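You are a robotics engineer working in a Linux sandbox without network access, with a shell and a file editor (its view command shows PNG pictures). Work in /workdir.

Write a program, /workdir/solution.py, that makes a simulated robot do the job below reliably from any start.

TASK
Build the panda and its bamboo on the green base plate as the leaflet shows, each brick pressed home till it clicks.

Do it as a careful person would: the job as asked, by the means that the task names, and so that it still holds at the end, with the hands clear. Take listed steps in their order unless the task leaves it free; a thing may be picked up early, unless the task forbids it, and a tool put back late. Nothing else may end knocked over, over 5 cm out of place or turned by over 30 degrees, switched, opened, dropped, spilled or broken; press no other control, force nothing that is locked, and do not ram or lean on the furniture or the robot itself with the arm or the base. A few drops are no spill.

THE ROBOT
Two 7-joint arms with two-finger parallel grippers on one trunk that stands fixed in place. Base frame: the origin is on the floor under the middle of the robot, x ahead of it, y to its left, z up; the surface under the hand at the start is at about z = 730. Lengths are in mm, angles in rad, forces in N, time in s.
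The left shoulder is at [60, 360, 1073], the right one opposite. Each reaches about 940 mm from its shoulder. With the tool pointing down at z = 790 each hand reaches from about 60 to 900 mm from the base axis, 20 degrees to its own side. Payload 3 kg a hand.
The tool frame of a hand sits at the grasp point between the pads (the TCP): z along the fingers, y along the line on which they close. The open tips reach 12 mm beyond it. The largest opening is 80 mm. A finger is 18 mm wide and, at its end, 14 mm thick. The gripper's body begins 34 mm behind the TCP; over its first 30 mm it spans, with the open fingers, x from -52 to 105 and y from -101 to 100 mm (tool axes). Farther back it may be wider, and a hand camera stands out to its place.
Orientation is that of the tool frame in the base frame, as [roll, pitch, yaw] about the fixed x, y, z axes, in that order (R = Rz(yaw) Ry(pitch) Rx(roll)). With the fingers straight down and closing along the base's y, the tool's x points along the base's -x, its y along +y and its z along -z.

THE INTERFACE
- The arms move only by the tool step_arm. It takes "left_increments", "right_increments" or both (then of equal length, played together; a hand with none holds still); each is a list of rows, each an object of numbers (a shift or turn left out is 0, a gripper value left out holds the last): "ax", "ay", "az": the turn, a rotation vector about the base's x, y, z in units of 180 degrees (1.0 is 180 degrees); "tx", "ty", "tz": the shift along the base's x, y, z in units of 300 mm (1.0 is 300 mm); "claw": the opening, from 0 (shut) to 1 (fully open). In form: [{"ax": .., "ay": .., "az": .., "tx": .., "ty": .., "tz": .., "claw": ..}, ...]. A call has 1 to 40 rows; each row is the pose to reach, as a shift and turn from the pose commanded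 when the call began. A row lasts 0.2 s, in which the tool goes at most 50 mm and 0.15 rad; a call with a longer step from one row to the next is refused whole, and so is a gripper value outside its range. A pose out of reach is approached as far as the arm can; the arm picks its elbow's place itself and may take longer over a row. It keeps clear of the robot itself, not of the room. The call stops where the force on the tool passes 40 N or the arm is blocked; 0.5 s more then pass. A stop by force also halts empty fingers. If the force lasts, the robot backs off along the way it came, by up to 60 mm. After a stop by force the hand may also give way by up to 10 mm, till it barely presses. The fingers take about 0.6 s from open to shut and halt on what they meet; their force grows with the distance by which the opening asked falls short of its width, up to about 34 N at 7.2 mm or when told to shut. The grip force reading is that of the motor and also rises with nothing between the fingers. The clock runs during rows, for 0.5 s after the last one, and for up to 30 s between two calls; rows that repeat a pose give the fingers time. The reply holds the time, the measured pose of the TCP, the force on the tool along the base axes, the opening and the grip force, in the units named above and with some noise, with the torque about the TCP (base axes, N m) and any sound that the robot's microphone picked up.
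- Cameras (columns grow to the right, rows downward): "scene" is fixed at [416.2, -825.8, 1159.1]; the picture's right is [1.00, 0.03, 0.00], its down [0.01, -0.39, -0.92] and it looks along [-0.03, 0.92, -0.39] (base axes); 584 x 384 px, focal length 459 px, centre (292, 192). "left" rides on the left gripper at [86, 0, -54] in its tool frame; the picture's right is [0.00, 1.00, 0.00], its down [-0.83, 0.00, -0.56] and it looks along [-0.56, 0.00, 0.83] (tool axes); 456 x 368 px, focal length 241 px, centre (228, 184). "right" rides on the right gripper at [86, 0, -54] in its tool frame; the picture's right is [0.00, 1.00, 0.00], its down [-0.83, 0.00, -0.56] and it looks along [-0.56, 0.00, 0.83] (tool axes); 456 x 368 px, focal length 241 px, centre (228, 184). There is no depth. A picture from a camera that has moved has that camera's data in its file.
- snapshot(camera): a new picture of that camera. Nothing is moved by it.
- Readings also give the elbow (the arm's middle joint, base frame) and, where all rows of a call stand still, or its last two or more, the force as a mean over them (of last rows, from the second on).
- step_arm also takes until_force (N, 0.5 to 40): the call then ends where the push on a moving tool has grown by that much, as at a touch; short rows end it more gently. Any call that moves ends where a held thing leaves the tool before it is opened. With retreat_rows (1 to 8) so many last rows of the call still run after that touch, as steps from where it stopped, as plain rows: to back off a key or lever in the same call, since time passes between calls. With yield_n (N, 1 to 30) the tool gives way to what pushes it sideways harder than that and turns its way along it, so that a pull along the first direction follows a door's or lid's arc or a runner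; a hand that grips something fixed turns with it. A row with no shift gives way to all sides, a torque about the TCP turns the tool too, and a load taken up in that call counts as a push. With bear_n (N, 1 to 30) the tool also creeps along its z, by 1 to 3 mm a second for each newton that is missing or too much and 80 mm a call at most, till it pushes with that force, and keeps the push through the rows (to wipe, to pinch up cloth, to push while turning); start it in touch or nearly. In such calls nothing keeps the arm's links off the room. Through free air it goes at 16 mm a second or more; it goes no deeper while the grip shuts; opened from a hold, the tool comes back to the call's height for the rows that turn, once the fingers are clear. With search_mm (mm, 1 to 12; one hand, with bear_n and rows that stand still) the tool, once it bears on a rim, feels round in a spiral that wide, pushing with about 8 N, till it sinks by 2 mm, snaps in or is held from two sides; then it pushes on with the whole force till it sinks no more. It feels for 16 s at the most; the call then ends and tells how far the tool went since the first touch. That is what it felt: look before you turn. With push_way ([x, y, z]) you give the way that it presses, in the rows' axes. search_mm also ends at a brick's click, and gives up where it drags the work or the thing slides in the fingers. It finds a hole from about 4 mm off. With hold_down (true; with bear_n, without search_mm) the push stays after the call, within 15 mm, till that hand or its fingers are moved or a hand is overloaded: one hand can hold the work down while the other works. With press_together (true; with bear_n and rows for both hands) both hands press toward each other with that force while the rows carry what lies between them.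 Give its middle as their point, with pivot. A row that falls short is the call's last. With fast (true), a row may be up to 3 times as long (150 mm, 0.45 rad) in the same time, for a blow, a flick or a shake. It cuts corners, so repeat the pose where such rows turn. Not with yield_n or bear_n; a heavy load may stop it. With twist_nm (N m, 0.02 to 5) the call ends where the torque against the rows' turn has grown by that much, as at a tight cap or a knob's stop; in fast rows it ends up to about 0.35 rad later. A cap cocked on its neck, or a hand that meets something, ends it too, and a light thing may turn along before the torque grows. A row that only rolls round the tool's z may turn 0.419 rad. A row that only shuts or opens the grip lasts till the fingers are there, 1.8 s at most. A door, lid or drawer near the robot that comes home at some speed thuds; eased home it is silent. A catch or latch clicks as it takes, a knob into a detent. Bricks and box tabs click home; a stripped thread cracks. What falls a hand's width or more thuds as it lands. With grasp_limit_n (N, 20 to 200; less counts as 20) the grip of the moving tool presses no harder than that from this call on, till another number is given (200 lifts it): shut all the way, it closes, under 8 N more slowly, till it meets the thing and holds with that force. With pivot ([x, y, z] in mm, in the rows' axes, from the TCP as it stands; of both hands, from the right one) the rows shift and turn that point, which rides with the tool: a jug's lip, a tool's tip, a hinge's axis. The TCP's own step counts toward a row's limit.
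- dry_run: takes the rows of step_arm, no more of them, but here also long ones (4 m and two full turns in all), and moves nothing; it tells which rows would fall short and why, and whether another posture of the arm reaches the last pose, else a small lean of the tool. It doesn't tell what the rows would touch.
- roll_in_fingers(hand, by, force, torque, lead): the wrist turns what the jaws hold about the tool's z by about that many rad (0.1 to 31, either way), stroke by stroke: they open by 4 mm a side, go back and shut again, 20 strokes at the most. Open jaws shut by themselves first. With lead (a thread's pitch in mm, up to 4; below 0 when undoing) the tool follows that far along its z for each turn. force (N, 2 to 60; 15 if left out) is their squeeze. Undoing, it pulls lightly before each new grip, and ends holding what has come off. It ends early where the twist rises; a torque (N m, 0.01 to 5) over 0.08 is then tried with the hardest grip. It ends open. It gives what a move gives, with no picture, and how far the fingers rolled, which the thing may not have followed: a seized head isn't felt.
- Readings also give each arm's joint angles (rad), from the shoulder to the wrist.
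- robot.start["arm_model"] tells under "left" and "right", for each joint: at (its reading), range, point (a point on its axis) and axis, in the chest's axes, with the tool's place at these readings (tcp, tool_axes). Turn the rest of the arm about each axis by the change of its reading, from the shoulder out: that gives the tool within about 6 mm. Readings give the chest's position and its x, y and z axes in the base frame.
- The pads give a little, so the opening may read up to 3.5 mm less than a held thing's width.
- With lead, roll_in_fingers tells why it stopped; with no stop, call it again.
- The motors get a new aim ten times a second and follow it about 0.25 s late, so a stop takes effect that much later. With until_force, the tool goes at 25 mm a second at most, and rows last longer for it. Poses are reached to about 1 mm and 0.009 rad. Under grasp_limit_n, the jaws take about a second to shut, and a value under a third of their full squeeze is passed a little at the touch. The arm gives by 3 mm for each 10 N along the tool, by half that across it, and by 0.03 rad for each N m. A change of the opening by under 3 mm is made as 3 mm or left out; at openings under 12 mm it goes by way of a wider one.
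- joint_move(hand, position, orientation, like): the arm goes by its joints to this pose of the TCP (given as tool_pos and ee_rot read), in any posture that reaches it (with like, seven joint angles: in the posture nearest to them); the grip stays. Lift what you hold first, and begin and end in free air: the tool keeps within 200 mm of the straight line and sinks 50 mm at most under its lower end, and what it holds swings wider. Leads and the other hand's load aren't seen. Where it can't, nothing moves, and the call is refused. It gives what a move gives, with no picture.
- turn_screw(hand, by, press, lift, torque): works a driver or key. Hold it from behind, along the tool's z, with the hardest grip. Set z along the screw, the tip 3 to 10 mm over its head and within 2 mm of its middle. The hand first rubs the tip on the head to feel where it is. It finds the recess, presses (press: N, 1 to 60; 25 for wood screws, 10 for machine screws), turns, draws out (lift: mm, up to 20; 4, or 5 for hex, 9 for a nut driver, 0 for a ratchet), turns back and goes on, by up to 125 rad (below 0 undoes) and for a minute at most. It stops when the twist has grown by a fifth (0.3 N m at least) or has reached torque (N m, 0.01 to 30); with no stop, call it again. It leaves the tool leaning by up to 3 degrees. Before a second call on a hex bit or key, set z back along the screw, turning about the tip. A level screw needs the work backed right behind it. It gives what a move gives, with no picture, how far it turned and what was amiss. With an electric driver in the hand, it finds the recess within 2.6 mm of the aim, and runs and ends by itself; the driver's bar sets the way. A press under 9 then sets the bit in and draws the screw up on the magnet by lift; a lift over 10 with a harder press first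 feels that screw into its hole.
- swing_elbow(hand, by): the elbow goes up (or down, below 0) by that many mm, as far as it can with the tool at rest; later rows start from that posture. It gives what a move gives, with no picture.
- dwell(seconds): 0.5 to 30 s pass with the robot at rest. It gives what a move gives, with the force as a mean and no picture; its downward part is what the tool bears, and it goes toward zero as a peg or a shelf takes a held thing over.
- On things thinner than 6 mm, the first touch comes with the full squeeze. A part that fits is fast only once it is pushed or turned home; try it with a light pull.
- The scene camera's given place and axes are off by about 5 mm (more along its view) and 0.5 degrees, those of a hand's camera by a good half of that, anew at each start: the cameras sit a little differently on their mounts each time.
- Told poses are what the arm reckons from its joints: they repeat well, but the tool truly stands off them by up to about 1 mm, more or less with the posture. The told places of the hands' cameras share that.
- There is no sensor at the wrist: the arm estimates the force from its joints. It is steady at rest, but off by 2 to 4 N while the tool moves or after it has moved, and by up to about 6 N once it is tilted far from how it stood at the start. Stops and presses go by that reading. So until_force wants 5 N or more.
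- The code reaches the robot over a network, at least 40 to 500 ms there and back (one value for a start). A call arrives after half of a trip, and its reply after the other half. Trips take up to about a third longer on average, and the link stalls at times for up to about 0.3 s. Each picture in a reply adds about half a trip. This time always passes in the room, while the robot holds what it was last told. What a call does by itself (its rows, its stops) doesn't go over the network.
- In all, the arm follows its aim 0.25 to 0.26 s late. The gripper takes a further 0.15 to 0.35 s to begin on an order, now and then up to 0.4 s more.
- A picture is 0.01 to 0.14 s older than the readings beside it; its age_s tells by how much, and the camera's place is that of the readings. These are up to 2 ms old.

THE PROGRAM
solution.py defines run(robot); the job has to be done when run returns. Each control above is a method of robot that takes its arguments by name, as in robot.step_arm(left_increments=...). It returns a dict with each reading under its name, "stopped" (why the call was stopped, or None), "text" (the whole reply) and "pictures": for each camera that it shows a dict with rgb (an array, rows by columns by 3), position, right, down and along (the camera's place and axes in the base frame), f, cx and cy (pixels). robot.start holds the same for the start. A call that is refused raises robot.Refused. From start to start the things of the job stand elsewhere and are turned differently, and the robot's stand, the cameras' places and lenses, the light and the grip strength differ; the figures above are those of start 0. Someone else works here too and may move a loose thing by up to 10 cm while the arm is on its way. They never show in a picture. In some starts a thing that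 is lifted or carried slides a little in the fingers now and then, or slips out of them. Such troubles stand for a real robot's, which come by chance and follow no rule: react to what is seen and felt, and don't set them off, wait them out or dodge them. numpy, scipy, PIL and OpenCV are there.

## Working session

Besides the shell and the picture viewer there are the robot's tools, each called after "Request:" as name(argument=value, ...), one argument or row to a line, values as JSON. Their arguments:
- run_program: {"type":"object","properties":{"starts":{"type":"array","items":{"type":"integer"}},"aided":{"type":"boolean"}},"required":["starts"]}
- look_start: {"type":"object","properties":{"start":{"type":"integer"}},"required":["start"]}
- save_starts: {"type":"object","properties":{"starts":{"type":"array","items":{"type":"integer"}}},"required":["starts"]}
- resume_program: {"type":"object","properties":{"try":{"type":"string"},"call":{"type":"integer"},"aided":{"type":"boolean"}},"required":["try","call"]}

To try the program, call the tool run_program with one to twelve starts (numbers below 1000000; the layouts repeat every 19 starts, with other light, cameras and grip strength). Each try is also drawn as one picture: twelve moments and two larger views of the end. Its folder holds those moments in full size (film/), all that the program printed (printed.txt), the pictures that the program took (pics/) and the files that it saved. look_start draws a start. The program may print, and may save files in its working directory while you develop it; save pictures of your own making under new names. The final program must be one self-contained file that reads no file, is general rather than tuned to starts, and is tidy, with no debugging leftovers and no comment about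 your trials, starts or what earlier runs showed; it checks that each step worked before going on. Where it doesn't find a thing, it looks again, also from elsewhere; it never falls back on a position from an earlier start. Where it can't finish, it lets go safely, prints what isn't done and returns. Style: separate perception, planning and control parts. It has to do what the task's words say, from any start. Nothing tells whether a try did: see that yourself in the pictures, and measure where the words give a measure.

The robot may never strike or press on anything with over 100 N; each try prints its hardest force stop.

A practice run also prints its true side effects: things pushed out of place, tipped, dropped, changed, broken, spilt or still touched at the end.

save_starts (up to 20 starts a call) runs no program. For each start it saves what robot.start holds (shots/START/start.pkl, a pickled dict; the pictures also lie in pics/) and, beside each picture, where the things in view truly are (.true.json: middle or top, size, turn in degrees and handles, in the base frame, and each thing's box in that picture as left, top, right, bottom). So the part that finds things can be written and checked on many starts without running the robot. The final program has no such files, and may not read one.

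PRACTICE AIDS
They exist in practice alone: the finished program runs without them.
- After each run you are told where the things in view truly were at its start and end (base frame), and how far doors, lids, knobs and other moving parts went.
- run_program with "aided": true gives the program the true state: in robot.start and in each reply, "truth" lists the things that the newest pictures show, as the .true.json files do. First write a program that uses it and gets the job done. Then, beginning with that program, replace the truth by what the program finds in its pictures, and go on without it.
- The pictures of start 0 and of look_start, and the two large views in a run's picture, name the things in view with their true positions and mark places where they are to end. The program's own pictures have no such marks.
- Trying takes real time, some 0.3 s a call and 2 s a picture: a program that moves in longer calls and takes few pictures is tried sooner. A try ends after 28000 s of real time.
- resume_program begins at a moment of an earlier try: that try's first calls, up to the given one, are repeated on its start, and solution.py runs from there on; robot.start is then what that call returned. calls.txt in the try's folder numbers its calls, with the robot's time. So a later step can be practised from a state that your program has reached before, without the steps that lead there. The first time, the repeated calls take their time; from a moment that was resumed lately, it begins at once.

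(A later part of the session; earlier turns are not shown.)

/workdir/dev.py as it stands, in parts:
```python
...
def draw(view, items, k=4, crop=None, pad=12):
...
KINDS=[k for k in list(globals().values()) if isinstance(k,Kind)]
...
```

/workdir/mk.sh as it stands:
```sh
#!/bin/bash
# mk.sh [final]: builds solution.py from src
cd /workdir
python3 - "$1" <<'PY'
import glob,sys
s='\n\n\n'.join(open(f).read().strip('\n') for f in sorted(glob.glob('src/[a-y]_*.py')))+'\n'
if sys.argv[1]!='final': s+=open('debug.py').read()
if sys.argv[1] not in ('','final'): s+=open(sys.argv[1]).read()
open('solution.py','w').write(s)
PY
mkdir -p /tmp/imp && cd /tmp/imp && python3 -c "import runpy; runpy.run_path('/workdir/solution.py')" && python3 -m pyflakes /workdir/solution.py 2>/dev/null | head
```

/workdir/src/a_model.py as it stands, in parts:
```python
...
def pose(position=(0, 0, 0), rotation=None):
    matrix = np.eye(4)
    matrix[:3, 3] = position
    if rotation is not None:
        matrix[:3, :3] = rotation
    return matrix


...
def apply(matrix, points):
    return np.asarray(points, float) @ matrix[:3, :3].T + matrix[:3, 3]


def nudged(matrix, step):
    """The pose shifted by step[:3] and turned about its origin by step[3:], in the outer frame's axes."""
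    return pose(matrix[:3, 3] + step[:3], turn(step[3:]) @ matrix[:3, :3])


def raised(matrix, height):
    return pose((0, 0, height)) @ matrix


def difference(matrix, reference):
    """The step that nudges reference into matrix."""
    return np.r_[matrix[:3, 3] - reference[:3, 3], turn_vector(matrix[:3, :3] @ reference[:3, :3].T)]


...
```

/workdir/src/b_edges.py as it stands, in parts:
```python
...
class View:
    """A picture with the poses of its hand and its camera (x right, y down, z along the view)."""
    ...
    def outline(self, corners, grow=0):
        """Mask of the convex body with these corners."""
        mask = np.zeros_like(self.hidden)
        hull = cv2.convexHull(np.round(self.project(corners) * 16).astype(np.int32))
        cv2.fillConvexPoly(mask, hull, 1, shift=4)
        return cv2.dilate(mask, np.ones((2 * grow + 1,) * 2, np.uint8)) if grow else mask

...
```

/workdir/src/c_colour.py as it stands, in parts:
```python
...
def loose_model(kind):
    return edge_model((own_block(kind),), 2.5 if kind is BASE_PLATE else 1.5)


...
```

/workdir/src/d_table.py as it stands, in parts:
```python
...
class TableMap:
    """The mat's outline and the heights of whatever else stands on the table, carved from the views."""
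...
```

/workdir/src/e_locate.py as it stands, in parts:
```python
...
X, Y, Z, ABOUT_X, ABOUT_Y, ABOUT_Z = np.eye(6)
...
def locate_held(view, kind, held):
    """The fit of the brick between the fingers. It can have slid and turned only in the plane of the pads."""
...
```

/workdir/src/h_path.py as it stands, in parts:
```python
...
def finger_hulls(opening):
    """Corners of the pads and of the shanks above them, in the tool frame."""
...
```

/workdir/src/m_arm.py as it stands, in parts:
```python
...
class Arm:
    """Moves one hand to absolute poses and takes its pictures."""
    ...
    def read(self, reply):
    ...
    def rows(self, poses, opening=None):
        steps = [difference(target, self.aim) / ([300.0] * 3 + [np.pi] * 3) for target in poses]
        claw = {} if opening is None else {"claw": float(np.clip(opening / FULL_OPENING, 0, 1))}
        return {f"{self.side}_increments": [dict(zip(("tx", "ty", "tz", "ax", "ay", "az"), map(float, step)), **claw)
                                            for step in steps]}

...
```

```bash
cd /workdir; head -120 runs/013_start0/log.txt | cut -c1-220
```

```text
  54.4    feel 5 touch left [ 0.66 -0.47 15.7 ] F [0.9 0.1 0.1] w 30.4
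  55.4 mount [0.74, 0.69, 0.78] [ 0.02 -0.52  1.62 -3.01 -5.04 -2.53] [514.59  54.41 736.7 ] 80.62585247600967
  77.9    feel 5 touch left [-0.31 -0.88 14.8 ] F [-0.7  0.4  3.7] w 29.6
  78.9 mount [0.76, 0.76, 0.81] [ 2.2  -0.76 -1.6   3.94 -2.85 -4.51] [515.22  54.07 736.5 ] 80.48953782928741
  78.9 stock 19 of 19 
        green 2x2 brick [ 516. -352.  737.] q2.32 t0 
        white 1x2 brick [ 378. -141.  736.] q2.20 t0 
        white 2x6 brick [ 356. -229.  737.] q2.26 t0 
        black 2x4 brick [335.  53. 736.] q2.19 t0 
        white 1x2 brick [300. 388. 737.] q2.25 t0 
        green 2x2 brick [ 639. -168.  736.] q2.18 t0 
        black 2x2 brick [ 288. -137.  736.] q2.15 t0 
        white 2x4 brick [611. 464. 737.] q2.17 t0 
        black 2x6 brick [ 427. -160.  737.] q2.19 t0 
        white 2x6 brick [ 613. -287.  736.] q2.17 t0 
        white 2x2 plate [341. 540. 731.] q2.21 t0 
        black 1x2 brick [412. 200. 737.] q2.16 t0 
        black 2x2 brick [293. 316. 736.] q2.10 t0 
        white 2x2 brick [ 391. -334.  737.] q2.15 t0 
        black 2x4 brick [627.  -9. 736.] q2.08 t0 
        black 1x2 brick [492. 411. 737.] q2.04 t0 
        white 2x2 plate [521. 476. 738.] q2.05 t10 
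        white 2x2 plate [650. 281. 735.] q1.97 t10 
        orange 2x2 brick [400. 428. 737.] q1.98 t0
  78.9 == seat 0 white 2x2 brick cpu 27
  78.9  move right white 2x2 brick direct [ 390.97 -333.82  756.1 ] w 32.0 lean 0
 100.9  #14 identify white 2x2 brick ->  0.79 [ 391.09 -334.23  736.38] [ 0.13 -0.41 -0.23 -0.21 -0.15 -6.86]
 104.7    feel 7 free left [ 0.31 -0.07 -0.38] F [0.7 1.8 1. ] w 42.9
 106.5    fingers 0 30.8
 109.8  #15 held 0.71 [ 0.15  0.07 -0.27  1.14 -0.05 -2.55]
 109.8  #15 build 0.80 [-0.4   0.39  0.04 -0.93  0.05  1.86]
 112.8    feel 7 free left [-0.09 -0.92  0.28] F [-0.5  0.   0.9] w 30.8 rel [-0.01  0.93  9.78] [-2.83 -1.56 -0.91]
 113.7    trim rel [-0.91 -0.33  7.98] [-2.83 -1.56 -0.91]
 114.7    trim rel [0.07 0.07 5.78] [ 6.17 -1.74 -0.93]
 117.4    HEARD click
 117.4    feel 16 touch left [ 0.31 -0.42  6.58] F [-0.5 -0.6  1.6] w 30.8 rel [-0.38  0.38  0.18] [ 0.17 -1.74 -0.92]
 120.1    fingers 39.8 39.5
 121.1 == seat 1 black 2x4 brick cpu 28
 125.8  move left black 2x4 brick direct [626.79  -8.65 755.71] w 64.0 lean 0
 130.6  #16 identify black 2x4 brick ->  0.78 [625.47  -8.92 736.32] [-1.32 -0.27  0.11 -0.28  0.43  0.39]
 134.5    feel 7 free left [-0.58  0.62 -0.22] F [ 0.6 -0.1 -0.3] w 75.2
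 136.4    fingers 0 62.7
 138.7  #17 held 0.46 [-0.62 -0.22 -1.22  3.02 -0.   -3.98]
 138.7  #17 build 0.75 [-0.22  0.49  0.53 -1.06  0.89 -1.19]
 142.0    feel 7 free left [ 0.26 -0.35  0.04] F [ 0.  -0.4  0.7] w 62.7 rel [-1.56 -0.29  9.54] [ 4.26 -2.44  0.5 ]
 143.0    trim rel [-0.41  0.15  7.54] [ 4.26 -4.62  0.49]
 144.0    trim rel [ 0.66 -0.12  6.24] [2.26 3.56 0.52]
 146.6    feel 16 touch left [0.36 0.26 8.84] F [0.5 0.7 1.4] w 62.7 rel [ 0.45 -0.43  2.43] [-5.74  5.56  1.48]
 149.2    feel 22 touch left [0.16 0.26 9.74] F [ 0.8  0.5 -0.8] w 62.7 rel [ 0.34 -0.04  0.93] [-1.74 -4.62  1.51]
 152.2    feel 28 touch left [ 0.86  0.96 11.44] F [0.4 1.1 1.7] w 62.7 rel [ 1.04 -0.73  0.24] [4.26 1.56 1.52]
 153.3  #18 held 0.36 [ 0.35 -0.03  0.03  2.39  0.04 -2.7 ]
 153.3  #18 build None None
 153.3 SETBACK the base plate isn't where it was
 155.0  #19 held 0.39 [-0.11 -0.02  0.    2.24  0.05 -1.93]
 157.9  #20 held 0.39 [ 0.22  0.08 -0.07  2.3   0.04 -1.52]
 161.5    feel 5 touch left [ 0.39 -0.36 11.28] F [-0.5  0.6  0.3] w 62.7
 163.2    fingers 71.7 71.8
 164.2  move left black 2x4 brick direct [ 514.3  -112.41  756.  ] w 64.0 lean 0
 166.3  #21 identify black 2x4 brick ->  0.26 [ 514.7  -118.03  736.51] [ 0.4  -5.63  0.01  0.03 -0.03 36.73]
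 174.3 stock 19 of 18 
        white 1x2 brick [ 379. -141.  737.] q2.44 t0 
        green 2x2 brick [ 640. -167.  737.] q2.31 t0 
        white 2x6 brick [ 357. -230.  737.] q2.30 t0 
        black 2x4 brick [334.  52. 736.] q2.14 t0 
        black 2x6 brick [ 428. -160.  737.] q2.24 t0 
        black 2x2 brick [ 289. -138.  736.] q2.24 t0 
        green 2x2 brick [ 517. -352.  736.] q2.19 t0 
        white 2x6 brick [ 615. -287.  737.] q2.10 t0 
        black 2x4 brick [ 516. -113.  737.] q1.80 t0 
        green 2x2 brick [493. -44. 737.] q1.43 t0 
        white 1x2 brick [300. 388. 737.] q2.25 t0 
        white 2x4 brick [611. 464. 737.] q2.17 t0 
        white 2x2 plate [341. 540. 731.] q2.21 t0 
        black 1x2 brick [412. 200. 737.] q2.16 t0 
        black 2x2 brick [293. 316. 736.] q2.10 t0 
        black 1x2 brick [492. 411. 737.] q2.04 t0 
        white 2x2 plate [521. 476. 738.] q2.05 t10 
        white 2x2 plate [650. 281. 735.] q1.97 t10 
        orange 2x2 brick [400. 428. 737.] q1.98 t0
 174.3  move left black 2x4 brick direct [ 516.49 -113.46  756.05] w 64.0 lean 0
 182.1  #24 identify black 2x4 brick ->  0.32 [ 515.58 -116.87  736.51] [-0.92 -3.41 -0.05  0.06 -0.01  4.14]
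 190.3 stock 19 of 18 
        white 1x2 brick [ 378. -141.  737.] q2.41 t0 
        white 2x6 brick [ 357. -230.  737.] q2.31 t0 
        green 2x2 brick [ 640. -167.  737.] q2.28 t0 
        black 2x4 brick [334.  52. 736.] q2.18 t0 
        black 2x2 brick [ 288. -138.  736.] q2.25 t0 
        green 2x2 brick [ 517. -352.  736.] q2.21 t0 
        black 2x6 brick [ 428. -160.  736.] q2.23 t0 
        white 2x6 brick [ 615. -287.  737.] q2.08 t0 
        black 2x4 brick [ 515. -114.  737.] q1.82 t0 
        green 2x2 brick [493. -44. 737.] q1.43 t0 
        white 1x2 brick [300. 388. 737.] q2.25 t0 
        white 2x4 brick [611. 464. 737.] q2.17 t0 
        white 2x2 plate [341. 540. 731.] q2.21 t0 
        black 1x2 brick [412. 200. 737.] q2.16 t0 
        black 2x2 brick [293. 316. 736.] q2.10 t0 
        black 1x2 brick [492. 411. 737.] q2.04 t0 
        white 2x2 plate [521. 476. 738.] q2.05 t10 
        white 2x2 plate [650. 281. 735.] q1.97 t10 
        orange 2x2 brick [400. 428. 737.] q1.98 t0
 190.3  move left black 2x4 brick direct [ 515.19 -113.64  756.06] w 64.0 lean 0
 197.9  #27 identify black 2x4 brick -> black 2x2 brick 0.36 [ 531.65 -119.64  736.52] [   16.47    -5.99    -0.05     0.17     0.03 -1553.73]
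 206.8 stock 19 of 18 
        white 1x2 brick [ 379. -140.  737.] q2.34 t0 
        green 2x2 brick [ 640. -167.  737.] q2.26 t0 
        white 2x6 brick [ 357. -229.  737.] q2.31 t0 
        black 2x4 brick [334.  51. 736.] q2.12 t0 
        black 2x2 brick [ 289. -137.  736.] q2.17 t0 
        black 2x6 brick [ 428. -159.  737.] q2.19 t0 
        green 2x2 brick [ 518. -351.  736.] q2.17 t0 
        white 2x6 brick [ 615. -285.  737.] q2.11 t0 
        black 2x4 brick [ 515. -114.  737.] q1.78 t0 
        green 2x2 brick [496. -43. 736.] q1.37 t0 
        white 1x2 brick [300. 388. 737.] q2.25 t0 
        white 2x4 brick [611. 464. 737.] q2.17 t0 
        white 2x2 plate [341. 540. 731.] q2.21 t0 
        black 1x2 brick [412. 200. 737.] q2.16 t0 
        black 2x2 brick [293. 316. 736.] q2.10 t0 
        black 1x2 brick [492. 411. 737.] q2.04 t0 
```

View /workdir/runs/013_start0/film.png

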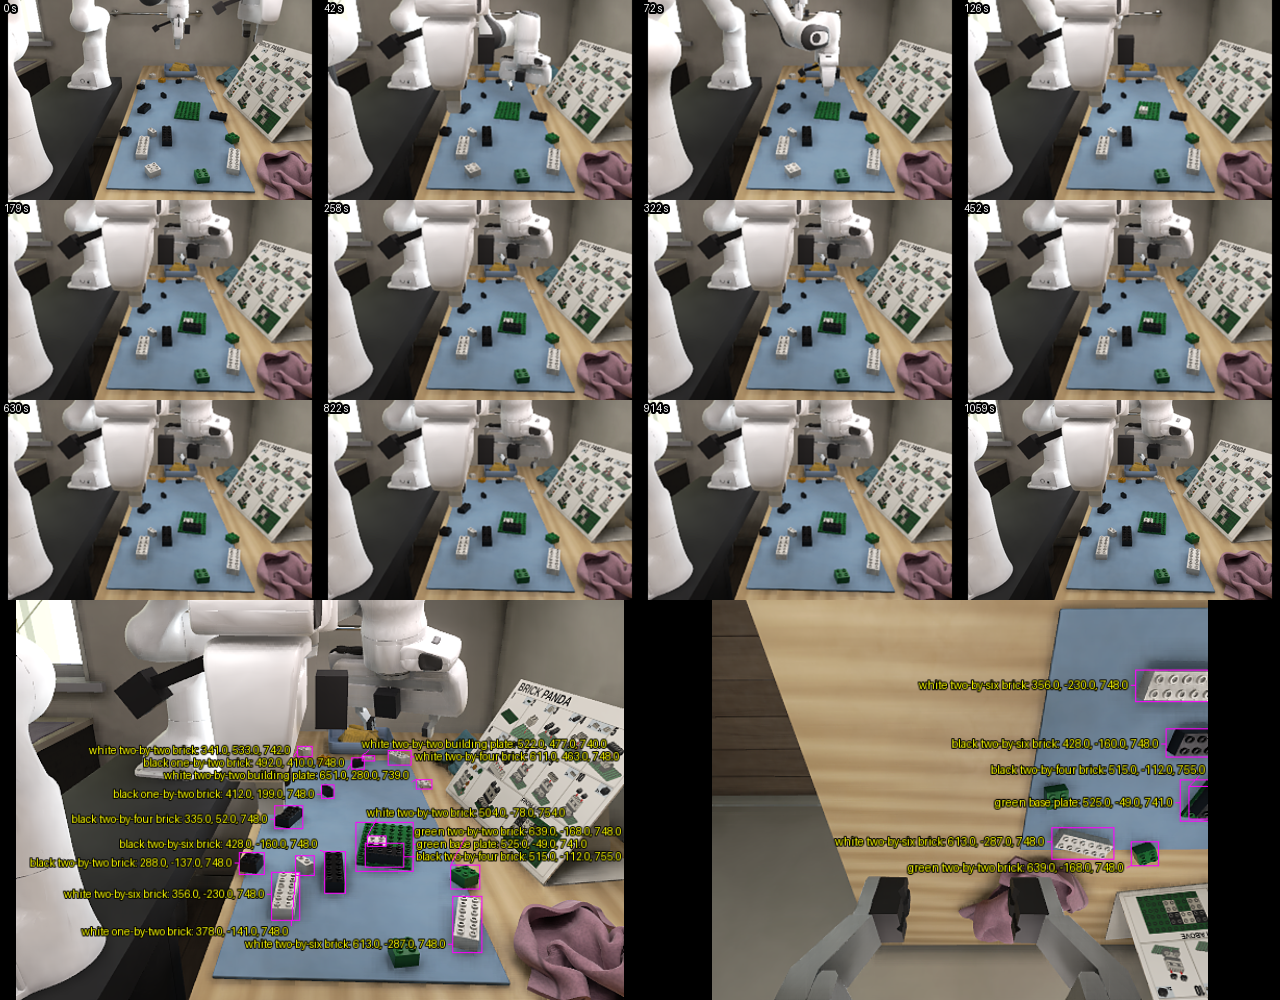

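```bash
cd /workdir; rm -f v/*.png; cat >> dev.py <<'EOF'
def load_views(run):
    out=[]
    with open(glob.glob(f'/workdir/runs/{run}*/views.pkl')[0],'rb') as f:
        while True:
            try: out.append(pickle.load(f))
            except EOFError: break
    return out
def view_of(d):
    v=View(dict(rgb=cv2.imdecode(d['png'],1),f=d['f'],cx=d['cx'],cy=d['cy']),d['tool'],d['mount'])
    for h in finger_hulls(d['opening']): v.hidden|=v.outline(apply(d['tool'],h),3)
    v.d=d; v.kind=d['kind'] and next(k for k in KINDS if k.name==d['kind']); v.held=d['held']
    return v
def load_table(run):
    t=TableMap.__new__(TableMap); t.__dict__=pickle.load(open(glob.glob(f'/workdir/runs/{run}*/table.pkl')[0],'rb'))
    t.places = t.ORIGIN + t.CELL * np.dstack(np.mgrid[:t.SHAPE[0], :t.SHAPE[1]]); return t
EOF
cat sheet.py; grep -n "" runs/013_start0/calls.txt | sed -n 70,110p | cut -c1-200
cat > t.py <<'EOF'
exec(open('dev.py').read())
V=load_views('013')
ims=[]
for n in (15,17,18,19):
    v=view_of(V[n]); f=locate_held(v,v.kind,v.held)
    ims.append(draw(v,[(loose_model(v.kind),f.pose,v.hidden*0)],k=2))
cv2.imwrite('v/a.png',np.vstack([np.hstack(ims[:2]),np.hstack(ims[2:])])[...,::-1])
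EOF
python3 t.py
```

```text
import numpy as np, cv2
def sheet(ims, path, cols=4, k=1.0, labels=None):
    ims=[np.ascontiguousarray(cv2.resize(i,None,fx=k,fy=k,interpolation=cv2.INTER_CUBIC)) for i in ims]
    if labels:
        for i,l in zip(ims,labels): cv2.putText(i,str(l),(4,14),0,0.45,(255,0,255),1,cv2.LINE_AA)
    H=max(i.shape[0] for i in ims); W=max(i.shape[1] for i in ims)
    ims=[np.pad(i,((0,H-i.shape[0]),(0,W-i.shape[1]),(0,0))) for i in ims]
    while len(ims)%cols: ims.append(np.zeros_like(ims[0]))
    cv2.imwrite(path,np.vstack([np.hstack(ims[i:i+cols]) for i in range(0,len(ims),cols)])[...,::-1])
70:70 136.7 s dry_run
71:71 138.7 s step_arm
72:72 138.9 s snapshot
73:73 140.4 s step_arm
74:74 142.0 s step_arm
75:75 143.0 s step_arm
76:76 144.0 s step_arm
77:77 146.6 s step_arm
78:78 149.2 s step_arm
79:79 152.2 s step_arm
80:80 153.3 s step_arm
81:81 153.6 s snapshot
82:82 155.0 s step_arm
83:83 155.3 s snapshot
84:84 156.1 s dry_run
85:85 157.9 s step_arm
86:86 158.2 s snapshot
87:87 161.5 s step_arm
88:88 163.2 s step_arm
89:89 164.2 s step_arm
90:90 164.5 s dry_run
91:91 166.3 s step_arm
92:92 166.6 s snapshot
93:93 167.1 s dry_run
94:94 170.7 s step_arm
95:95 170.9 s snapshot
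96:96 171.4 s dry_run
97:97 174.3 s step_arm
98:98 174.6 s snapshot
99:99 179.3 s dry_run
100:100 182.1 s step_arm
101:101 182.4 s snapshot
102:102 183.1 s dry_run
103:103 186.7 s step_arm
104:104 187.0 s snapshot
105:105 187.5 s dry_run
106:106 190.3 s step_arm
107:107 190.6 s snapshot
108:108 195.2 s dry_run
109:109 197.9 s step_arm
110:110 198.2 s snapshot
```

View /workdir/v/a.png

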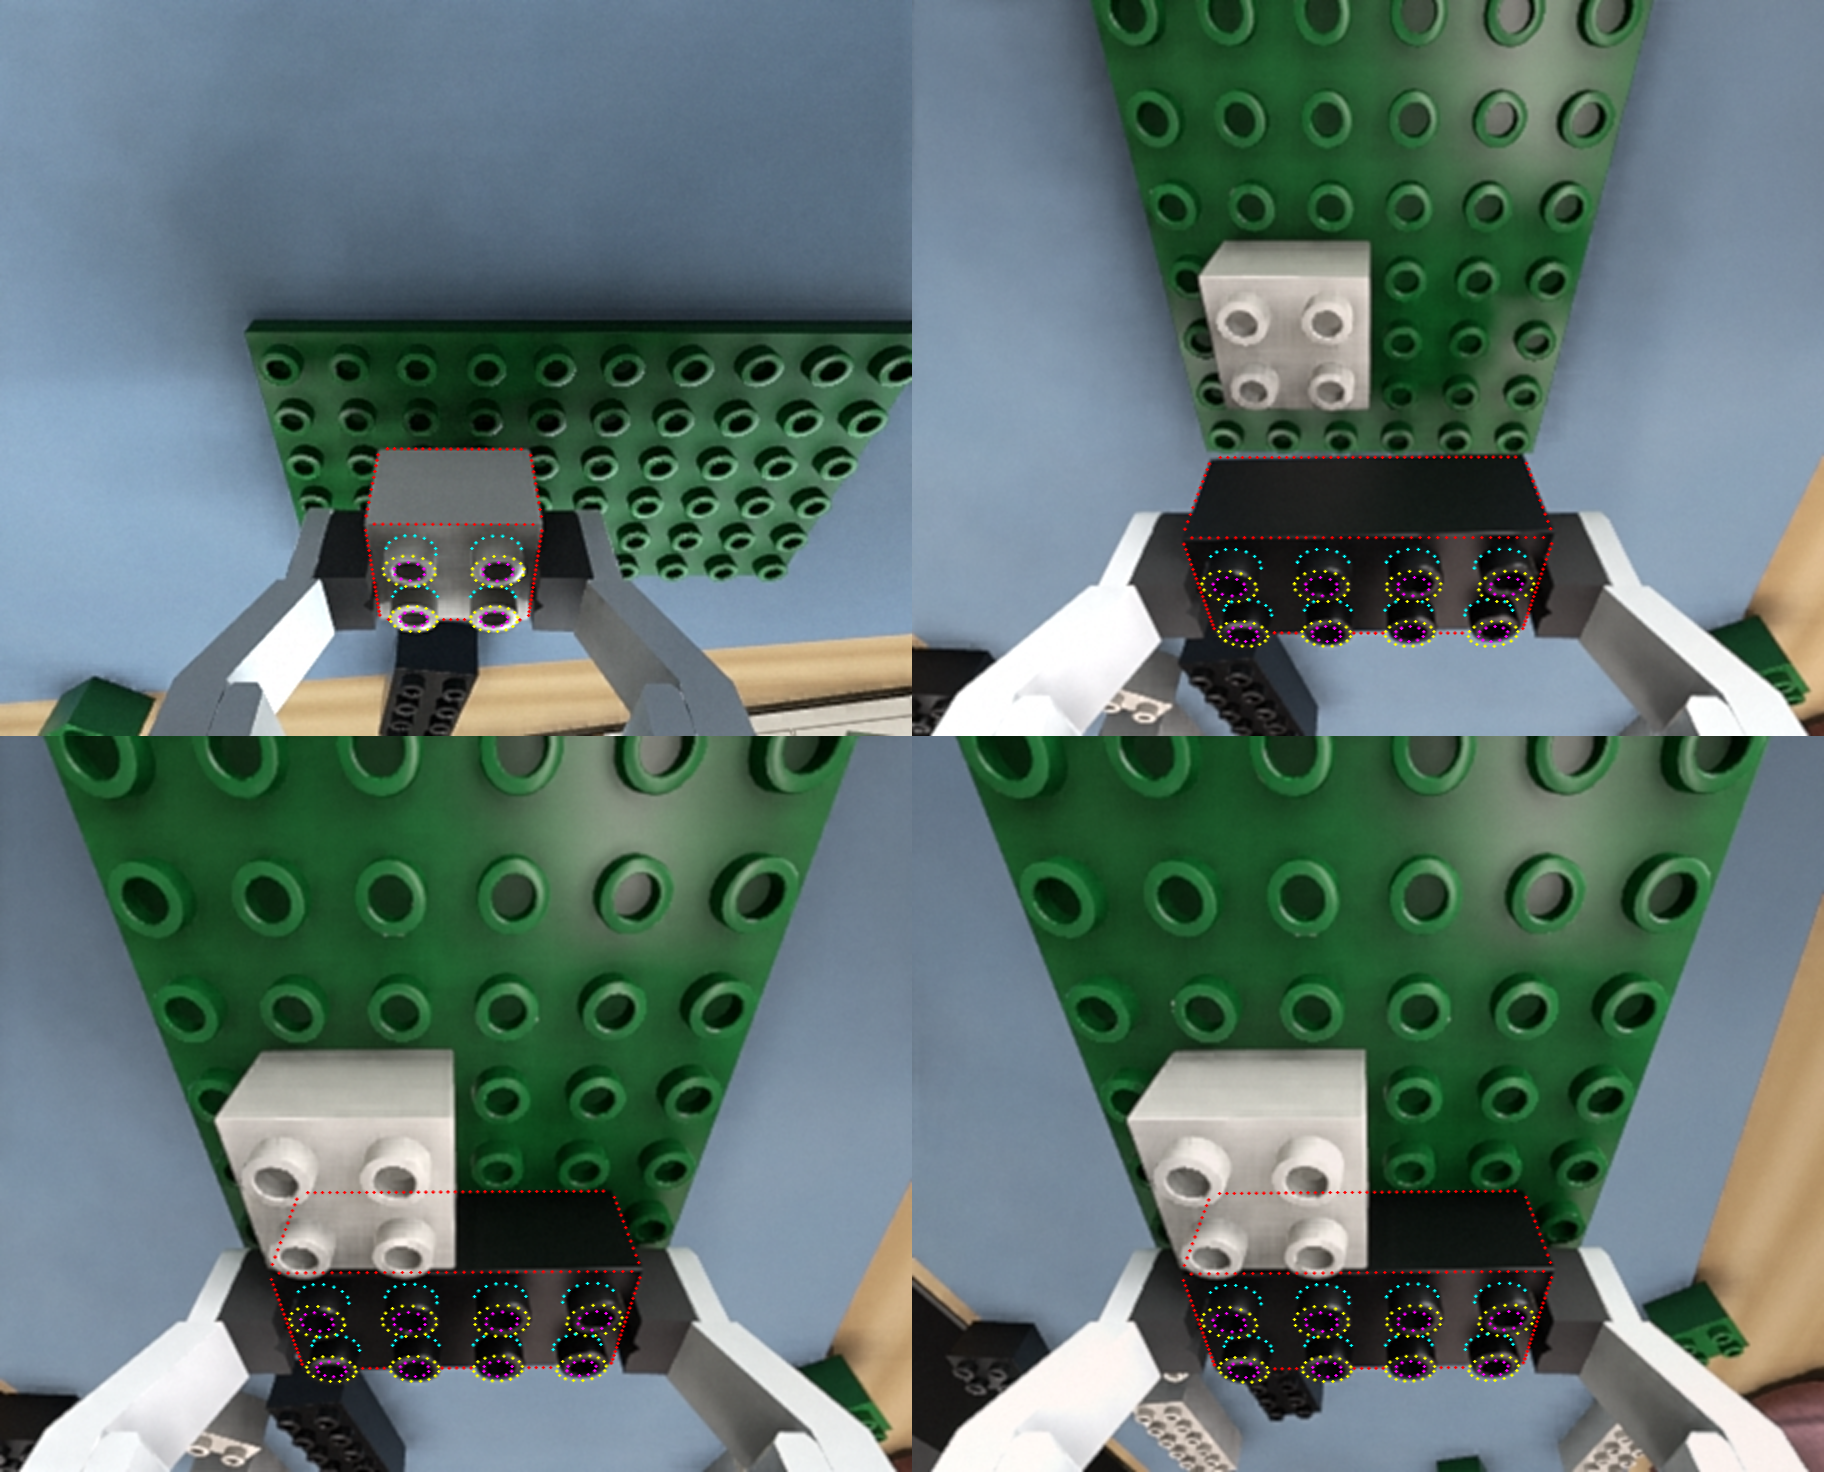

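```bash
cd /workdir; cat > x_press.py <<'EOF'

def bare_arm(robot, side):
    a = Arm.__new__(Arm); a.robot, a.side, a.sign = robot, side, 1 if side == 'left' else -1
    a.shoulder = np.array([60, a.sign * 360, 1073.]); a.kind = None; a.read(robot.start); a.aim = a.tool
    return a
def run(robot):
    a = bare_arm(robot, 'left'); z0 = a.tool[2, 3] - 6.24; start = a.tool
    for i in range(1, 26):
        t = raised(start, -1.0 * i - 1)
        rep = robot.step_arm(**a.rows([t, t, t])); a.read(rep); a.aim = t
        print(i, 'z %.2f' % (a.tool[2, 3] - z0), (a.tool - start)[:2, 3], a.force, rep['left_moment'], rep.get('heard'), rep.get('stopped'))
        if a.stopped or a.clicked: break
EOF
./mk.sh x_press.py
```

```text
(no output)
```

Request:
resume_program(
  try="013_start0",
  call=76,
)

```text
start 0: the program ran to its end; ended at 169 s after 17 calls; force stops 0; side effects: panda is still touched; picture: runs/014_start0/film.png
truly, at the start (base frame, mm): green base plate middle [515.0, 54.0, 741.0], turned 80.0 degrees; white two-by-two brick middle [341.0, 533.0, 742.0], turned 34.0 degrees; black two-by-four brick middle [335.0, 52.0, 748.0], turned -112.0 degrees; black two-by-four brick middle [626.0, -9.0, 748.0], turned 160.0 degrees; white two-by-two building plate middle [651.0, 280.0, 739.0], turned 8.0 degrees; white two-by-two building plate middle [522.0, 477.0, 740.0], turned -57.0 degrees; white two-by-four brick middle [611.0, 463.0, 748.0], turned -60.0 degrees; black two-by-six brick middle [428.0, -160.0, 748.0], turned -89.0 degrees; white two-by-six brick middle [356.0, -230.0, 748.0], turned -91.0 degrees; white two-by-two brick middle [391.0, -334.0, 748.0], turned 122.0 degrees; black one-by-two brick middle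 [492.0, 410.0, 748.0], turned 35.0 degrees; black one-by-two brick middle [412.0, 199.0, 748.0], turned 119.0 degrees; white one-by-two brick middle [378.0, -141.0, 748.0], turned 130.0 degrees; white one-by-two brick middle [300.0, 387.0, 748.0], turned 78.0 degrees; white two-by-six brick middle [613.0, -287.0, 748.0], turned 73.0 degrees; black two-by-two brick middle [288.0, -137.0, 748.0], turned 76.0 degrees
truly, at the end (base frame, mm): green base plate middle [515.0, 56.0, 741.0], turned 81.0 degrees; white two-by-two brick middle [341.0, 533.0, 742.0], turned 34.0 degrees; black two-by-four brick middle [335.0, 52.0, 748.0], turned -112.0 degrees; black two-by-four brick middle [505.0, -8.0, 754.0], turned 170.0 degrees; white two-by-two building plate middle [651.0, 280.0, 739.0], turned 8.0 degrees; white two-by-two building plate middle [522.0, 477.0, 740.0], turned -57.0 degrees; white two-by-four brick middle [611.0, 463.0, 748.0], turned -60.0 degrees; black two-by-six brick middle [428.0, -160.0, 748.0], turned -89.0 degrees; white two-by-six brick middle [356.0, -230.0, 748.0], turned -91.0 degrees; white two-by-two brick middle [494.0, 27.0, 754.0], turned 171.0 degrees; black one-by-two brick middle [492.0, 410.0, 748.0], turned 35.0 degrees; black one-by-two brick middle [412.0, 199.0, 748.0], turned 119.0 degrees; white one-by-two brick middle [378.0, -141.0, 748.0], turned 130.0 degrees; white two-by-six brick middle [613.0, -287.0, 748.0], turned 73.0 degrees; black two-by-two brick middle [288.0, -137.0, 748.0], turned 76.0 degrees; green two-by-two brick middle [639.0, -168.0, 748.0], turned 120.0 degrees
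1 z 4.34 [ 0.  -0.1] [0.5 0.  0.4] [-0.08, 0.09, 0.03] None None
2 z 3.64 [-0.2 -0.2] [2.4 0.  2.4] [-0.09, 0.0, 0.03] None None
3 z 3.24 [-0.4 -0.2] [0.6 1.4 5.1] [-0.11, 0.0, 0.04] None None
4 z 3.24 [-0.4 -0.2] [0.1 1.8 6. ] [-0.11, -0.01, 0.04] None None
5 z 3.14 [-0.4 -0.3] [-0.6  2.3  8.2] [-0.12, -0.05, 0.05] None None
6 z 3.14 [-0.5 -0.2] [-1.5  3.2 10.5] [-0.11, -0.08, 0.01] None None
7 z 3.04 [-0.5 -0.3] [-1.9  3.7 12.7] [-0.09, 0.02, 0.06] None None
8 z 2.94 [-0.5 -0.3] [-0.5  4.  14.6] [-0.1, -0.04, -0.02] None None
9 z 2.84 [-0.5 -0.3] [-0.2  2.3 15.6] [-0.13, -0.07, 0.03] None None
10 z 2.64 [-0.5 -0.4] [-1.1  2.8 18.3] [-0.12, 0.01, 0.05] None None
11 z 1.74 [-0.3 -0.6] [-0.7  2.6 19.5] [-0.03, 0.17, 0.07] None None
12 z 0.24 [-0.4 -0.4] [-0.2  2.3 16.6] [-0.1, 0.15, 0.06] None None
13 z 0.14 [-0.4 -0.5] [-0.7  2.7 17.9] [-0.11, 0.03, 0.01] None None
14 z 0.04 [-0.3 -0.5] [-1.4  3.3 20.2] [-0.08, 0.07, 0.03] None None
15 z -0.06 [-0.3 -0.6] [-2.5  4.  22.3] [-0.04, -0.02, 0.06] None None
16 z -0.16 [-0.3 -0.7] [-3.2  4.6 24.6] [0.01, -0.04, 0.08] None None
17 z -0.26 [-0.2 -0.8] [-4.1  5.5 27. ] [0.03, -0.11, 0.09] click None
```

```bash
cd /workdir; cat > x_press.py <<'EOF'

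def bare_arm(robot, side):
    a = Arm.__new__(Arm); a.robot, a.side, a.sign = robot, side, 1 if side == 'left' else -1
    a.shoulder = np.array([60, a.sign * 360, 1073.]); a.kind = None; a.read(robot.start); a.aim = a.tool
    return a
def run(robot):
    a = bare_arm(robot, 'left'); z0 = a.tool[2, 3] - 6.24; start = a.tool
    def do(name, ts):
        rep = robot.step_arm(**a.rows(ts)); a.read(rep); a.aim = ts[-1]
        print(name, 'z %.2f' % (a.tool[2, 3] - z0), difference(a.tool, start)[[0, 1, 3, 4, 5]] * [1, 1, 1e3, 1e3, 1e3], a.force, rep['left_moment'], rep.get('heard'), rep.get('stopped'))
    do('down', [raised(start, -i) for i in range(1, 14)] + [raised(start, -13)] * 3)
    do('hold', [a.aim] * 15)
    base = a.aim
    for name, d in (('+x', ABOUT_X), ('-x', -ABOUT_X), ('+y', ABOUT_Y), ('-y', -ABOUT_Y)):
        for k in (0.01, 0.02, 0.035):
            do(name + str(k), [nudged(base, d * k)] * 3)
            if a.clicked: break
        if a.clicked: break
    do('back', [base] * 2)
    do('up', [raised(start, -5.5)] * 3)
    do('up', [raised(start, -4.5)] * 3)
EOF
./mk.sh x_press.py
```

```text
(no output)
```

Request:
resume_program(
  try="013_start0",
  call=76,
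)

```text
start 0: the program ran to its end; ended at 170 s after 15 calls; force stops 0; side effects: panda is still touched; picture: runs/015_start0/film.png
truly, at the start (base frame, mm): green base plate middle [515.0, 54.0, 741.0], turned 80.0 degrees; white two-by-two brick middle [341.0, 533.0, 742.0], turned 34.0 degrees; black two-by-four brick middle [335.0, 52.0, 748.0], turned -112.0 degrees; black two-by-four brick middle [626.0, -9.0, 748.0], turned 160.0 degrees; white two-by-two building plate middle [651.0, 280.0, 739.0], turned 8.0 degrees; white two-by-two building plate middle [522.0, 477.0, 740.0], turned -57.0 degrees; white two-by-four brick middle [611.0, 463.0, 748.0], turned -60.0 degrees; black two-by-six brick middle [428.0, -160.0, 748.0], turned -89.0 degrees; white two-by-six brick middle [356.0, -230.0, 748.0], turned -91.0 degrees; white two-by-two brick middle [391.0, -334.0, 748.0], turned 122.0 degrees; black one-by-two brick middle [492.0, 410.0, 748.0], turned 35.0 degrees; black one-by-two brick middle [412.0, 199.0, 748.0], turned 119.0 degrees; white one-by-two brick middle [378.0, -141.0, 748.0], turned 130.0 degrees; white one-by-two brick middle [300.0, 387.0, 748.0], turned 78.0 degrees; white two-by-six brick middle [613.0, -287.0, 748.0], turned 73.0 degrees; black two-by-two brick middle [288.0, -137.0, 748.0], turned 76.0 degrees
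truly, at the end (base frame, mm): green base plate middle [515.0, 56.0, 743.0], turned 81.0 degrees; white two-by-two brick middle [341.0, 533.0, 742.0], turned 34.0 degrees; black two-by-four brick middle [335.0, 52.0, 748.0], turned -112.0 degrees; black two-by-four brick middle [505.0, -7.0, 756.0], turned 171.0 degrees; black two-by-six brick middle [428.0, -160.0, 748.0], turned -89.0 degrees; white two-by-six brick middle [356.0, -230.0, 748.0], turned -91.0 degrees; white two-by-two brick middle [494.0, 27.0, 756.0], turned 171.0 degrees; white one-by-two brick middle [378.0, -141.0, 748.0], turned 130.0 degrees; white two-by-six brick middle [613.0, -287.0, 748.0], turned 73.0 degrees; black two-by-two brick middle [288.0, -137.0, 748.0], turned 76.0 degrees; green two-by-two brick middle [639.0, -168.0, 748.0], turned 120.0 degrees; yellow two-by-two brick middle [400.0, 427.0, 748.0], turned -118.0 degrees; green two-by-two brick middle [516.0, -352.0, 748.0], turned 10.0 degrees; blue work mat middle [460.0, 40.0, 733.0], turned -90.0 degrees; panda leaflet middle [827.0, 54.0, 863.0], turned -81.0 degrees
down z 0.44 [ 0.3  -0.5  -0.34 -1.97  1.01] [-6.   4.6 19.5] [0.1, 0.17, -0.03] None None
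hold z 0.34 [ 0.6  -0.7   0.15 -5.1   1.01] [-4.6  3.2 18.1] [0.14, 0.16, 0.07] None None
+x0.01 z 0.24 [ 0.6  -0.8   3.93 -6.75  3.  ] [-4.3  3.2 17.8] [-0.19, -0.21, -0.08] None None
+x0.02 z 0.24 [ 0.7  -1.    8.85 -7.59  0.99] [-3.6  3.2 17.5] [-0.29, -0.06, 0.04] None None
+x0.035 z 0.34 [  0.6   -1.4   27.59 -10.77   0.93] [-3.1  2.  15.5] [-0.31, -0.45, 0.01] None None
-x0.01 z -0.06 [  0.5   -0.6   -5.95 -11.16   1.06] [-0.2  0.5 10.6] [0.13, -0.28, 0.01] None None
-x0.02 z -0.16 [  0.5   -0.6  -11.22 -12.29   1.1 ] [-3.3  4.9 15.9] [0.12, -0.12, 0.05] None None
-x0.035 z -0.16 [  0.5   -0.6  -23.72 -14.23   1.24] [-3.2  4.8 17.9] [0.15, 0.15, -0.07] None None
+y0.01 z -0.26 [ 0.7  -1.   -2.49 -8.71  1.03] [-3.8  3.3 14.2] [-0.29, -0.34, 0.01] None None
+y0.02 z 0.04 [ 0.8  -1.4  -0.83 -4.93  3.01] [-2.2  2.5 13.3] [-0.16, -0.71, 0.02] None None
+y0.035 z 0.44 [ 1.2  -1.5   0.5   2.96  2.99] [-1.1  2.1 14.6] [-0.07, -0.59, -0.02] None None
-y0.01 z -0.26 [  0.8   -1.6    0.29 -16.28   3.02] [-2.1  2.1 12.9] [-0.23, -0.1, 0.14] click None
back z -0.26 [  0.9   -1.6   -2.66 -15.78   3.05] [-2.8  2.3 14.1] [-0.12, -0.2, 0.06] None None
up z 0.54 [-0.1 -0.2  0.  -0.   1. ] [-0.1 -0.1 -0.3] [-0.01, 0.11, 0.04] None None
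up z 1.74 [ 0.1 -0.3  0.  -0.   1. ] [ 0.1  0.  -0.5] [-0.02, 0.12, 0.04] None None
```

```bash
cd /workdir; tail -3 runs/015_start0/calls.txt; cat > x_head.py <<'EOF'

def bare_arm(robot, side):
    a = Arm.__new__(Arm); a.robot, a.side, a.sign = robot, side, 1 if side == 'left' else -1
    a.shoulder = np.array([60, a.sign * 360, 1073.]); a.kind = None; a.read(robot.start); a.aim = a.tool
    return a
def run(robot):
    a = bare_arm(robot, 'left'); z0 = a.tool[2, 3] - 6.24; start = a.tool
    def do(name, ts, **k):
        rep = robot.step_arm(**a.rows(ts), **k); a.read(rep); a.aim = ts[-1]
        print(name, 't %.1f z %.2f' % (rep['time'], a.tool[2, 3] - z0), difference(a.tool, start)[[0, 1, 3, 4, 5]] * [1, 1, 1e3, 1e3, 1e3], a.force, rep['left_moment'], rep.get('heard'), rep.get('stopped'))
        return rep
    inward = np.r_[a.shoulder[:2] - start[:2, 3], 0]; inward /= np.linalg.norm(inward)
EOF
cat x_head.py - > x_press.py <<'EOF'
    def at(d): return pose(inward * 0.13 * max(d - 3, 0) - (0, 0, d)) @ start
    do('down', [at(i) for i in np.arange(1.5, 13.6, 1.5)] + [at(13.5)] * 2)
    for d in (15, 16.5, 18, 19.5):
        if not a.clicked: do('more', [at(d)] * 3)
EOF
./mk.sh x_press.py
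```

```text
89 167.2 s step_arm
90 168.5 s step_arm
91 169.9 s step_arm
```

Request:
resume_program(
  try="013_start0",
  call=76,
)

```text
start 0: the program ran to its end; ended at 153 s after 5 calls; force stops 0; side effects: panda is still touched; picture: runs/016_start0/film.png
truly, at the start (base frame, mm): green base plate middle [515.0, 54.0, 741.0], turned 80.0 degrees; white two-by-two brick middle [341.0, 533.0, 742.0], turned 34.0 degrees; black two-by-four brick middle [335.0, 52.0, 748.0], turned -112.0 degrees; black two-by-four brick middle [626.0, -9.0, 748.0], turned 160.0 degrees; white two-by-two building plate middle [651.0, 280.0, 739.0], turned 8.0 degrees; white two-by-two building plate middle [522.0, 477.0, 740.0], turned -57.0 degrees; white two-by-four brick middle [611.0, 463.0, 748.0], turned -60.0 degrees; black two-by-six brick middle [428.0, -160.0, 748.0], turned -89.0 degrees; white two-by-six brick middle [356.0, -230.0, 748.0], turned -91.0 degrees; white two-by-two brick middle [391.0, -334.0, 748.0], turned 122.0 degrees; black one-by-two brick middle [492.0, 410.0, 748.0], turned 35.0 degrees; black one-by-two brick middle [412.0, 199.0, 748.0], turned 119.0 degrees; white one-by-two brick middle [378.0, -141.0, 748.0], turned 130.0 degrees; white one-by-two brick middle [300.0, 387.0, 748.0], turned 78.0 degrees; white two-by-six brick middle [613.0, -287.0, 748.0], turned 73.0 degrees; black two-by-two brick middle [288.0, -137.0, 748.0], turned 76.0 degrees
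truly, at the end (base frame, mm): green base plate middle [515.0, 56.0, 741.0], turned 81.0 degrees; white two-by-two brick middle [341.0, 533.0, 742.0], turned 34.0 degrees; black two-by-four brick middle [335.0, 52.0, 748.0], turned -112.0 degrees; black two-by-four brick middle [505.0, -7.0, 754.0], turned 171.0 degrees; black two-by-six brick middle [428.0, -160.0, 748.0], turned -89.0 degrees; white two-by-six brick middle [356.0, -230.0, 748.0], turned -91.0 degrees; white two-by-two brick middle [494.0, 27.0, 754.0], turned 171.0 degrees; white one-by-two brick middle [378.0, -141.0, 748.0], turned 130.0 degrees; white two-by-six brick middle [613.0, -287.0, 748.0], turned 73.0 degrees; black two-by-two brick middle [288.0, -137.0, 748.0], turned 76.0 degrees; green two-by-two brick middle [639.0, -168.0, 748.0], turned 120.0 degrees; yellow two-by-two brick middle [400.0, 427.0, 748.0], turned -118.0 degrees; green two-by-two brick middle [516.0, -352.0, 748.0], turned 10.0 degrees; blue work mat middle [460.0, 40.0, 733.0], turned -90.0 degrees; panda leaflet middle [827.0, 54.0, 863.0], turned -81.0 degrees
down t 147.1 z 2.14 [ 0.1  -0.3  -2.98 -5.58  1.02] [-2.8  2.7 19.9] [0.0, 0.17, 0.05] None None
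more t 148.4 z -0.06 [-0.2  -0.5  -0.19 -7.07  1.02] [-0.6  2.9 19. ] [-0.1, -0.04, 0.0] None None
more t 149.8 z -0.16 [-0.2  -0.6  -0.52 -9.04  1.02] [-2.2  4.4 23.5] [-0.04, 0.16, -0.01] None None
more t 151.2 z -0.16 [ -0.1   -0.6   -0.86 -11.01   1.03] [-2.4  2.9 25.9] [-0.06, 0.09, 0.03] None None
more t 152.6 z -0.26 [  0.    -0.7   -1.19 -12.98   1.03] [-3.4  3.4 28. ] [-0.03, 0.03, 0.05] click None
```

```bash
cd /workdir; cat x_head.py - > x_press.py <<'EOF'
    def at(d, rx=0, ry=0): return pose(inward * 0.13 * max(d - 3, 0) - (0, 0, d)) @ nudged(pose(start[:3, 3] - (0, 0, 19.5)), [0, 0, 0, rx, ry, 0]) @ pose((0, 0, 19.5)) @ pose(rotation=start[:3, :3])
    do('down', [at(i) for i in np.arange(1.5, 15.1, 1.5)] + [at(15)] * 2)
    for rx, ry in ((0, 0), (0, -.008), (0, -.016), (0, 0), (0, .008), (0, .016), (0, 0), (-.008, 0), (-.016, 0), (0, 0), (.008, 0), (.016, 0)):
        if not a.clicked: do('rock %.3f %.3f' % (rx, ry), [at(15, rx, ry)] * 3)
    do('back', [at(15)] * 3)
    for d in (13, 11, 9, 7): do('up', [at(d)] * 3)
EOF
./mk.sh x_press.py
```

```text
(no output)
```

Request:
resume_program(
  try="013_start0",
  call=76,
)

```text
start 0: the program ran to its end; ended at 159 s after 9 calls; force stops 0; side effects: panda is still touched; picture: runs/017_start0/film.png
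truly, at the start (base frame, mm): green base plate middle [515.0, 54.0, 741.0], turned 80.0 degrees; white two-by-two brick middle [341.0, 533.0, 742.0], turned 34.0 degrees; black two-by-four brick middle [335.0, 52.0, 748.0], turned -112.0 degrees; black two-by-four brick middle [626.0, -9.0, 748.0], turned 160.0 degrees; white two-by-two building plate middle [651.0, 280.0, 739.0], turned 8.0 degrees; white two-by-two building plate middle [522.0, 477.0, 740.0], turned -57.0 degrees; white two-by-four brick middle [611.0, 463.0, 748.0], turned -60.0 degrees; black two-by-six brick middle [428.0, -160.0, 748.0], turned -89.0 degrees; white two-by-six brick middle [356.0, -230.0, 748.0], turned -91.0 degrees; white two-by-two brick middle [391.0, -334.0, 748.0], turned 122.0 degrees; black one-by-two brick middle [492.0, 410.0, 748.0], turned 35.0 degrees; black one-by-two brick middle [412.0, 199.0, 748.0], turned 119.0 degrees; white one-by-two brick middle [378.0, -141.0, 748.0], turned 130.0 degrees; white one-by-two brick middle [300.0, 387.0, 748.0], turned 78.0 degrees; white two-by-six brick middle [613.0, -287.0, 748.0], turned 73.0 degrees; black two-by-two brick middle [288.0, -137.0, 748.0], turned 76.0 degrees
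truly, at the end (base frame, mm): green base plate middle [515.0, 56.0, 742.0], turned 80.0 degrees; white two-by-two brick middle [341.0, 533.0, 742.0], turned 34.0 degrees; black two-by-four brick middle [335.0, 52.0, 748.0], turned -112.0 degrees; black two-by-four brick middle [505.0, -7.0, 755.0], turned 170.0 degrees; black two-by-six brick middle [428.0, -160.0, 748.0], turned -89.0 degrees; white two-by-six brick middle [356.0, -230.0, 748.0], turned -91.0 degrees; white two-by-two brick middle [495.0, 27.0, 755.0], turned 171.0 degrees; white one-by-two brick middle [378.0, -141.0, 748.0], turned 130.0 degrees; white two-by-six brick middle [613.0, -287.0, 748.0], turned 73.0 degrees; black two-by-two brick middle [288.0, -137.0, 748.0], turned 76.0 degrees; green two-by-two brick middle [639.0, -168.0, 748.0], turned 120.0 degrees; yellow two-by-two brick middle [400.0, 427.0, 748.0], turned -118.0 degrees; green two-by-two brick middle [516.0, -352.0, 748.0], turned 10.0 degrees; blue work mat middle [460.0, 40.0, 733.0], turned -90.0 degrees; panda leaflet middle [827.0, 54.0, 863.0], turned -81.0 degrees
down t 147.3 z 0.34 [ 0.   -0.3  -2.98 -5.58  1.02] [-3.1  2.9 21.3] [0.05, 0.16, 0.04] None None
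rock 0.000 0.000 t 148.7 z 0.34 [ 0.1  -0.4  -2.98 -5.58  1.02] [-2.7  2.7 21.1] [0.05, 0.16, 0.08] None None
rock 0.000 -0.008 t 150.1 z 0.14 [  0.1   -0.5    3.09 -11.68   1.01] [-0.8  2.6 19.4] [0.01, 0.06, 0.06] None None
rock 0.000 -0.016 t 151.5 z -0.06 [  0.    -0.5   -0.06 -18.25   1.03] [-2.3  4.4 21.4] [-0.01, -0.04, 0.04] click None
back t 153.1 z -0.06 [  0.    -0.6   -0.06 -18.25   1.03] [-1.2  3.3 17.4] [-0.19, -0.29, 0.08] None None
up t 154.5 z -0.06 [  0.    -0.6   -0.04 -18.25   3.03] [-1.1  3.1 15.5] [-0.22, -0.35, 0.04] None None
up t 155.9 z -0.06 [  0.1   -0.6    0.28 -16.28   1.02] [-1.4  1.6 11.6] [-0.29, -0.34, 0.01] None None
up t 157.2 z 0.14 [  0.3   -0.6    0.78 -13.32   1.02] [0.5 0.  7.2] [-0.21, -0.27, -0.01] None None
up t 158.6 z 0.44 [ 0.1  -0.4   1.95 -6.42  1.01] [ 2.1 -1.8  3.8] [-0.16, -0.09, -0.01] None None
```

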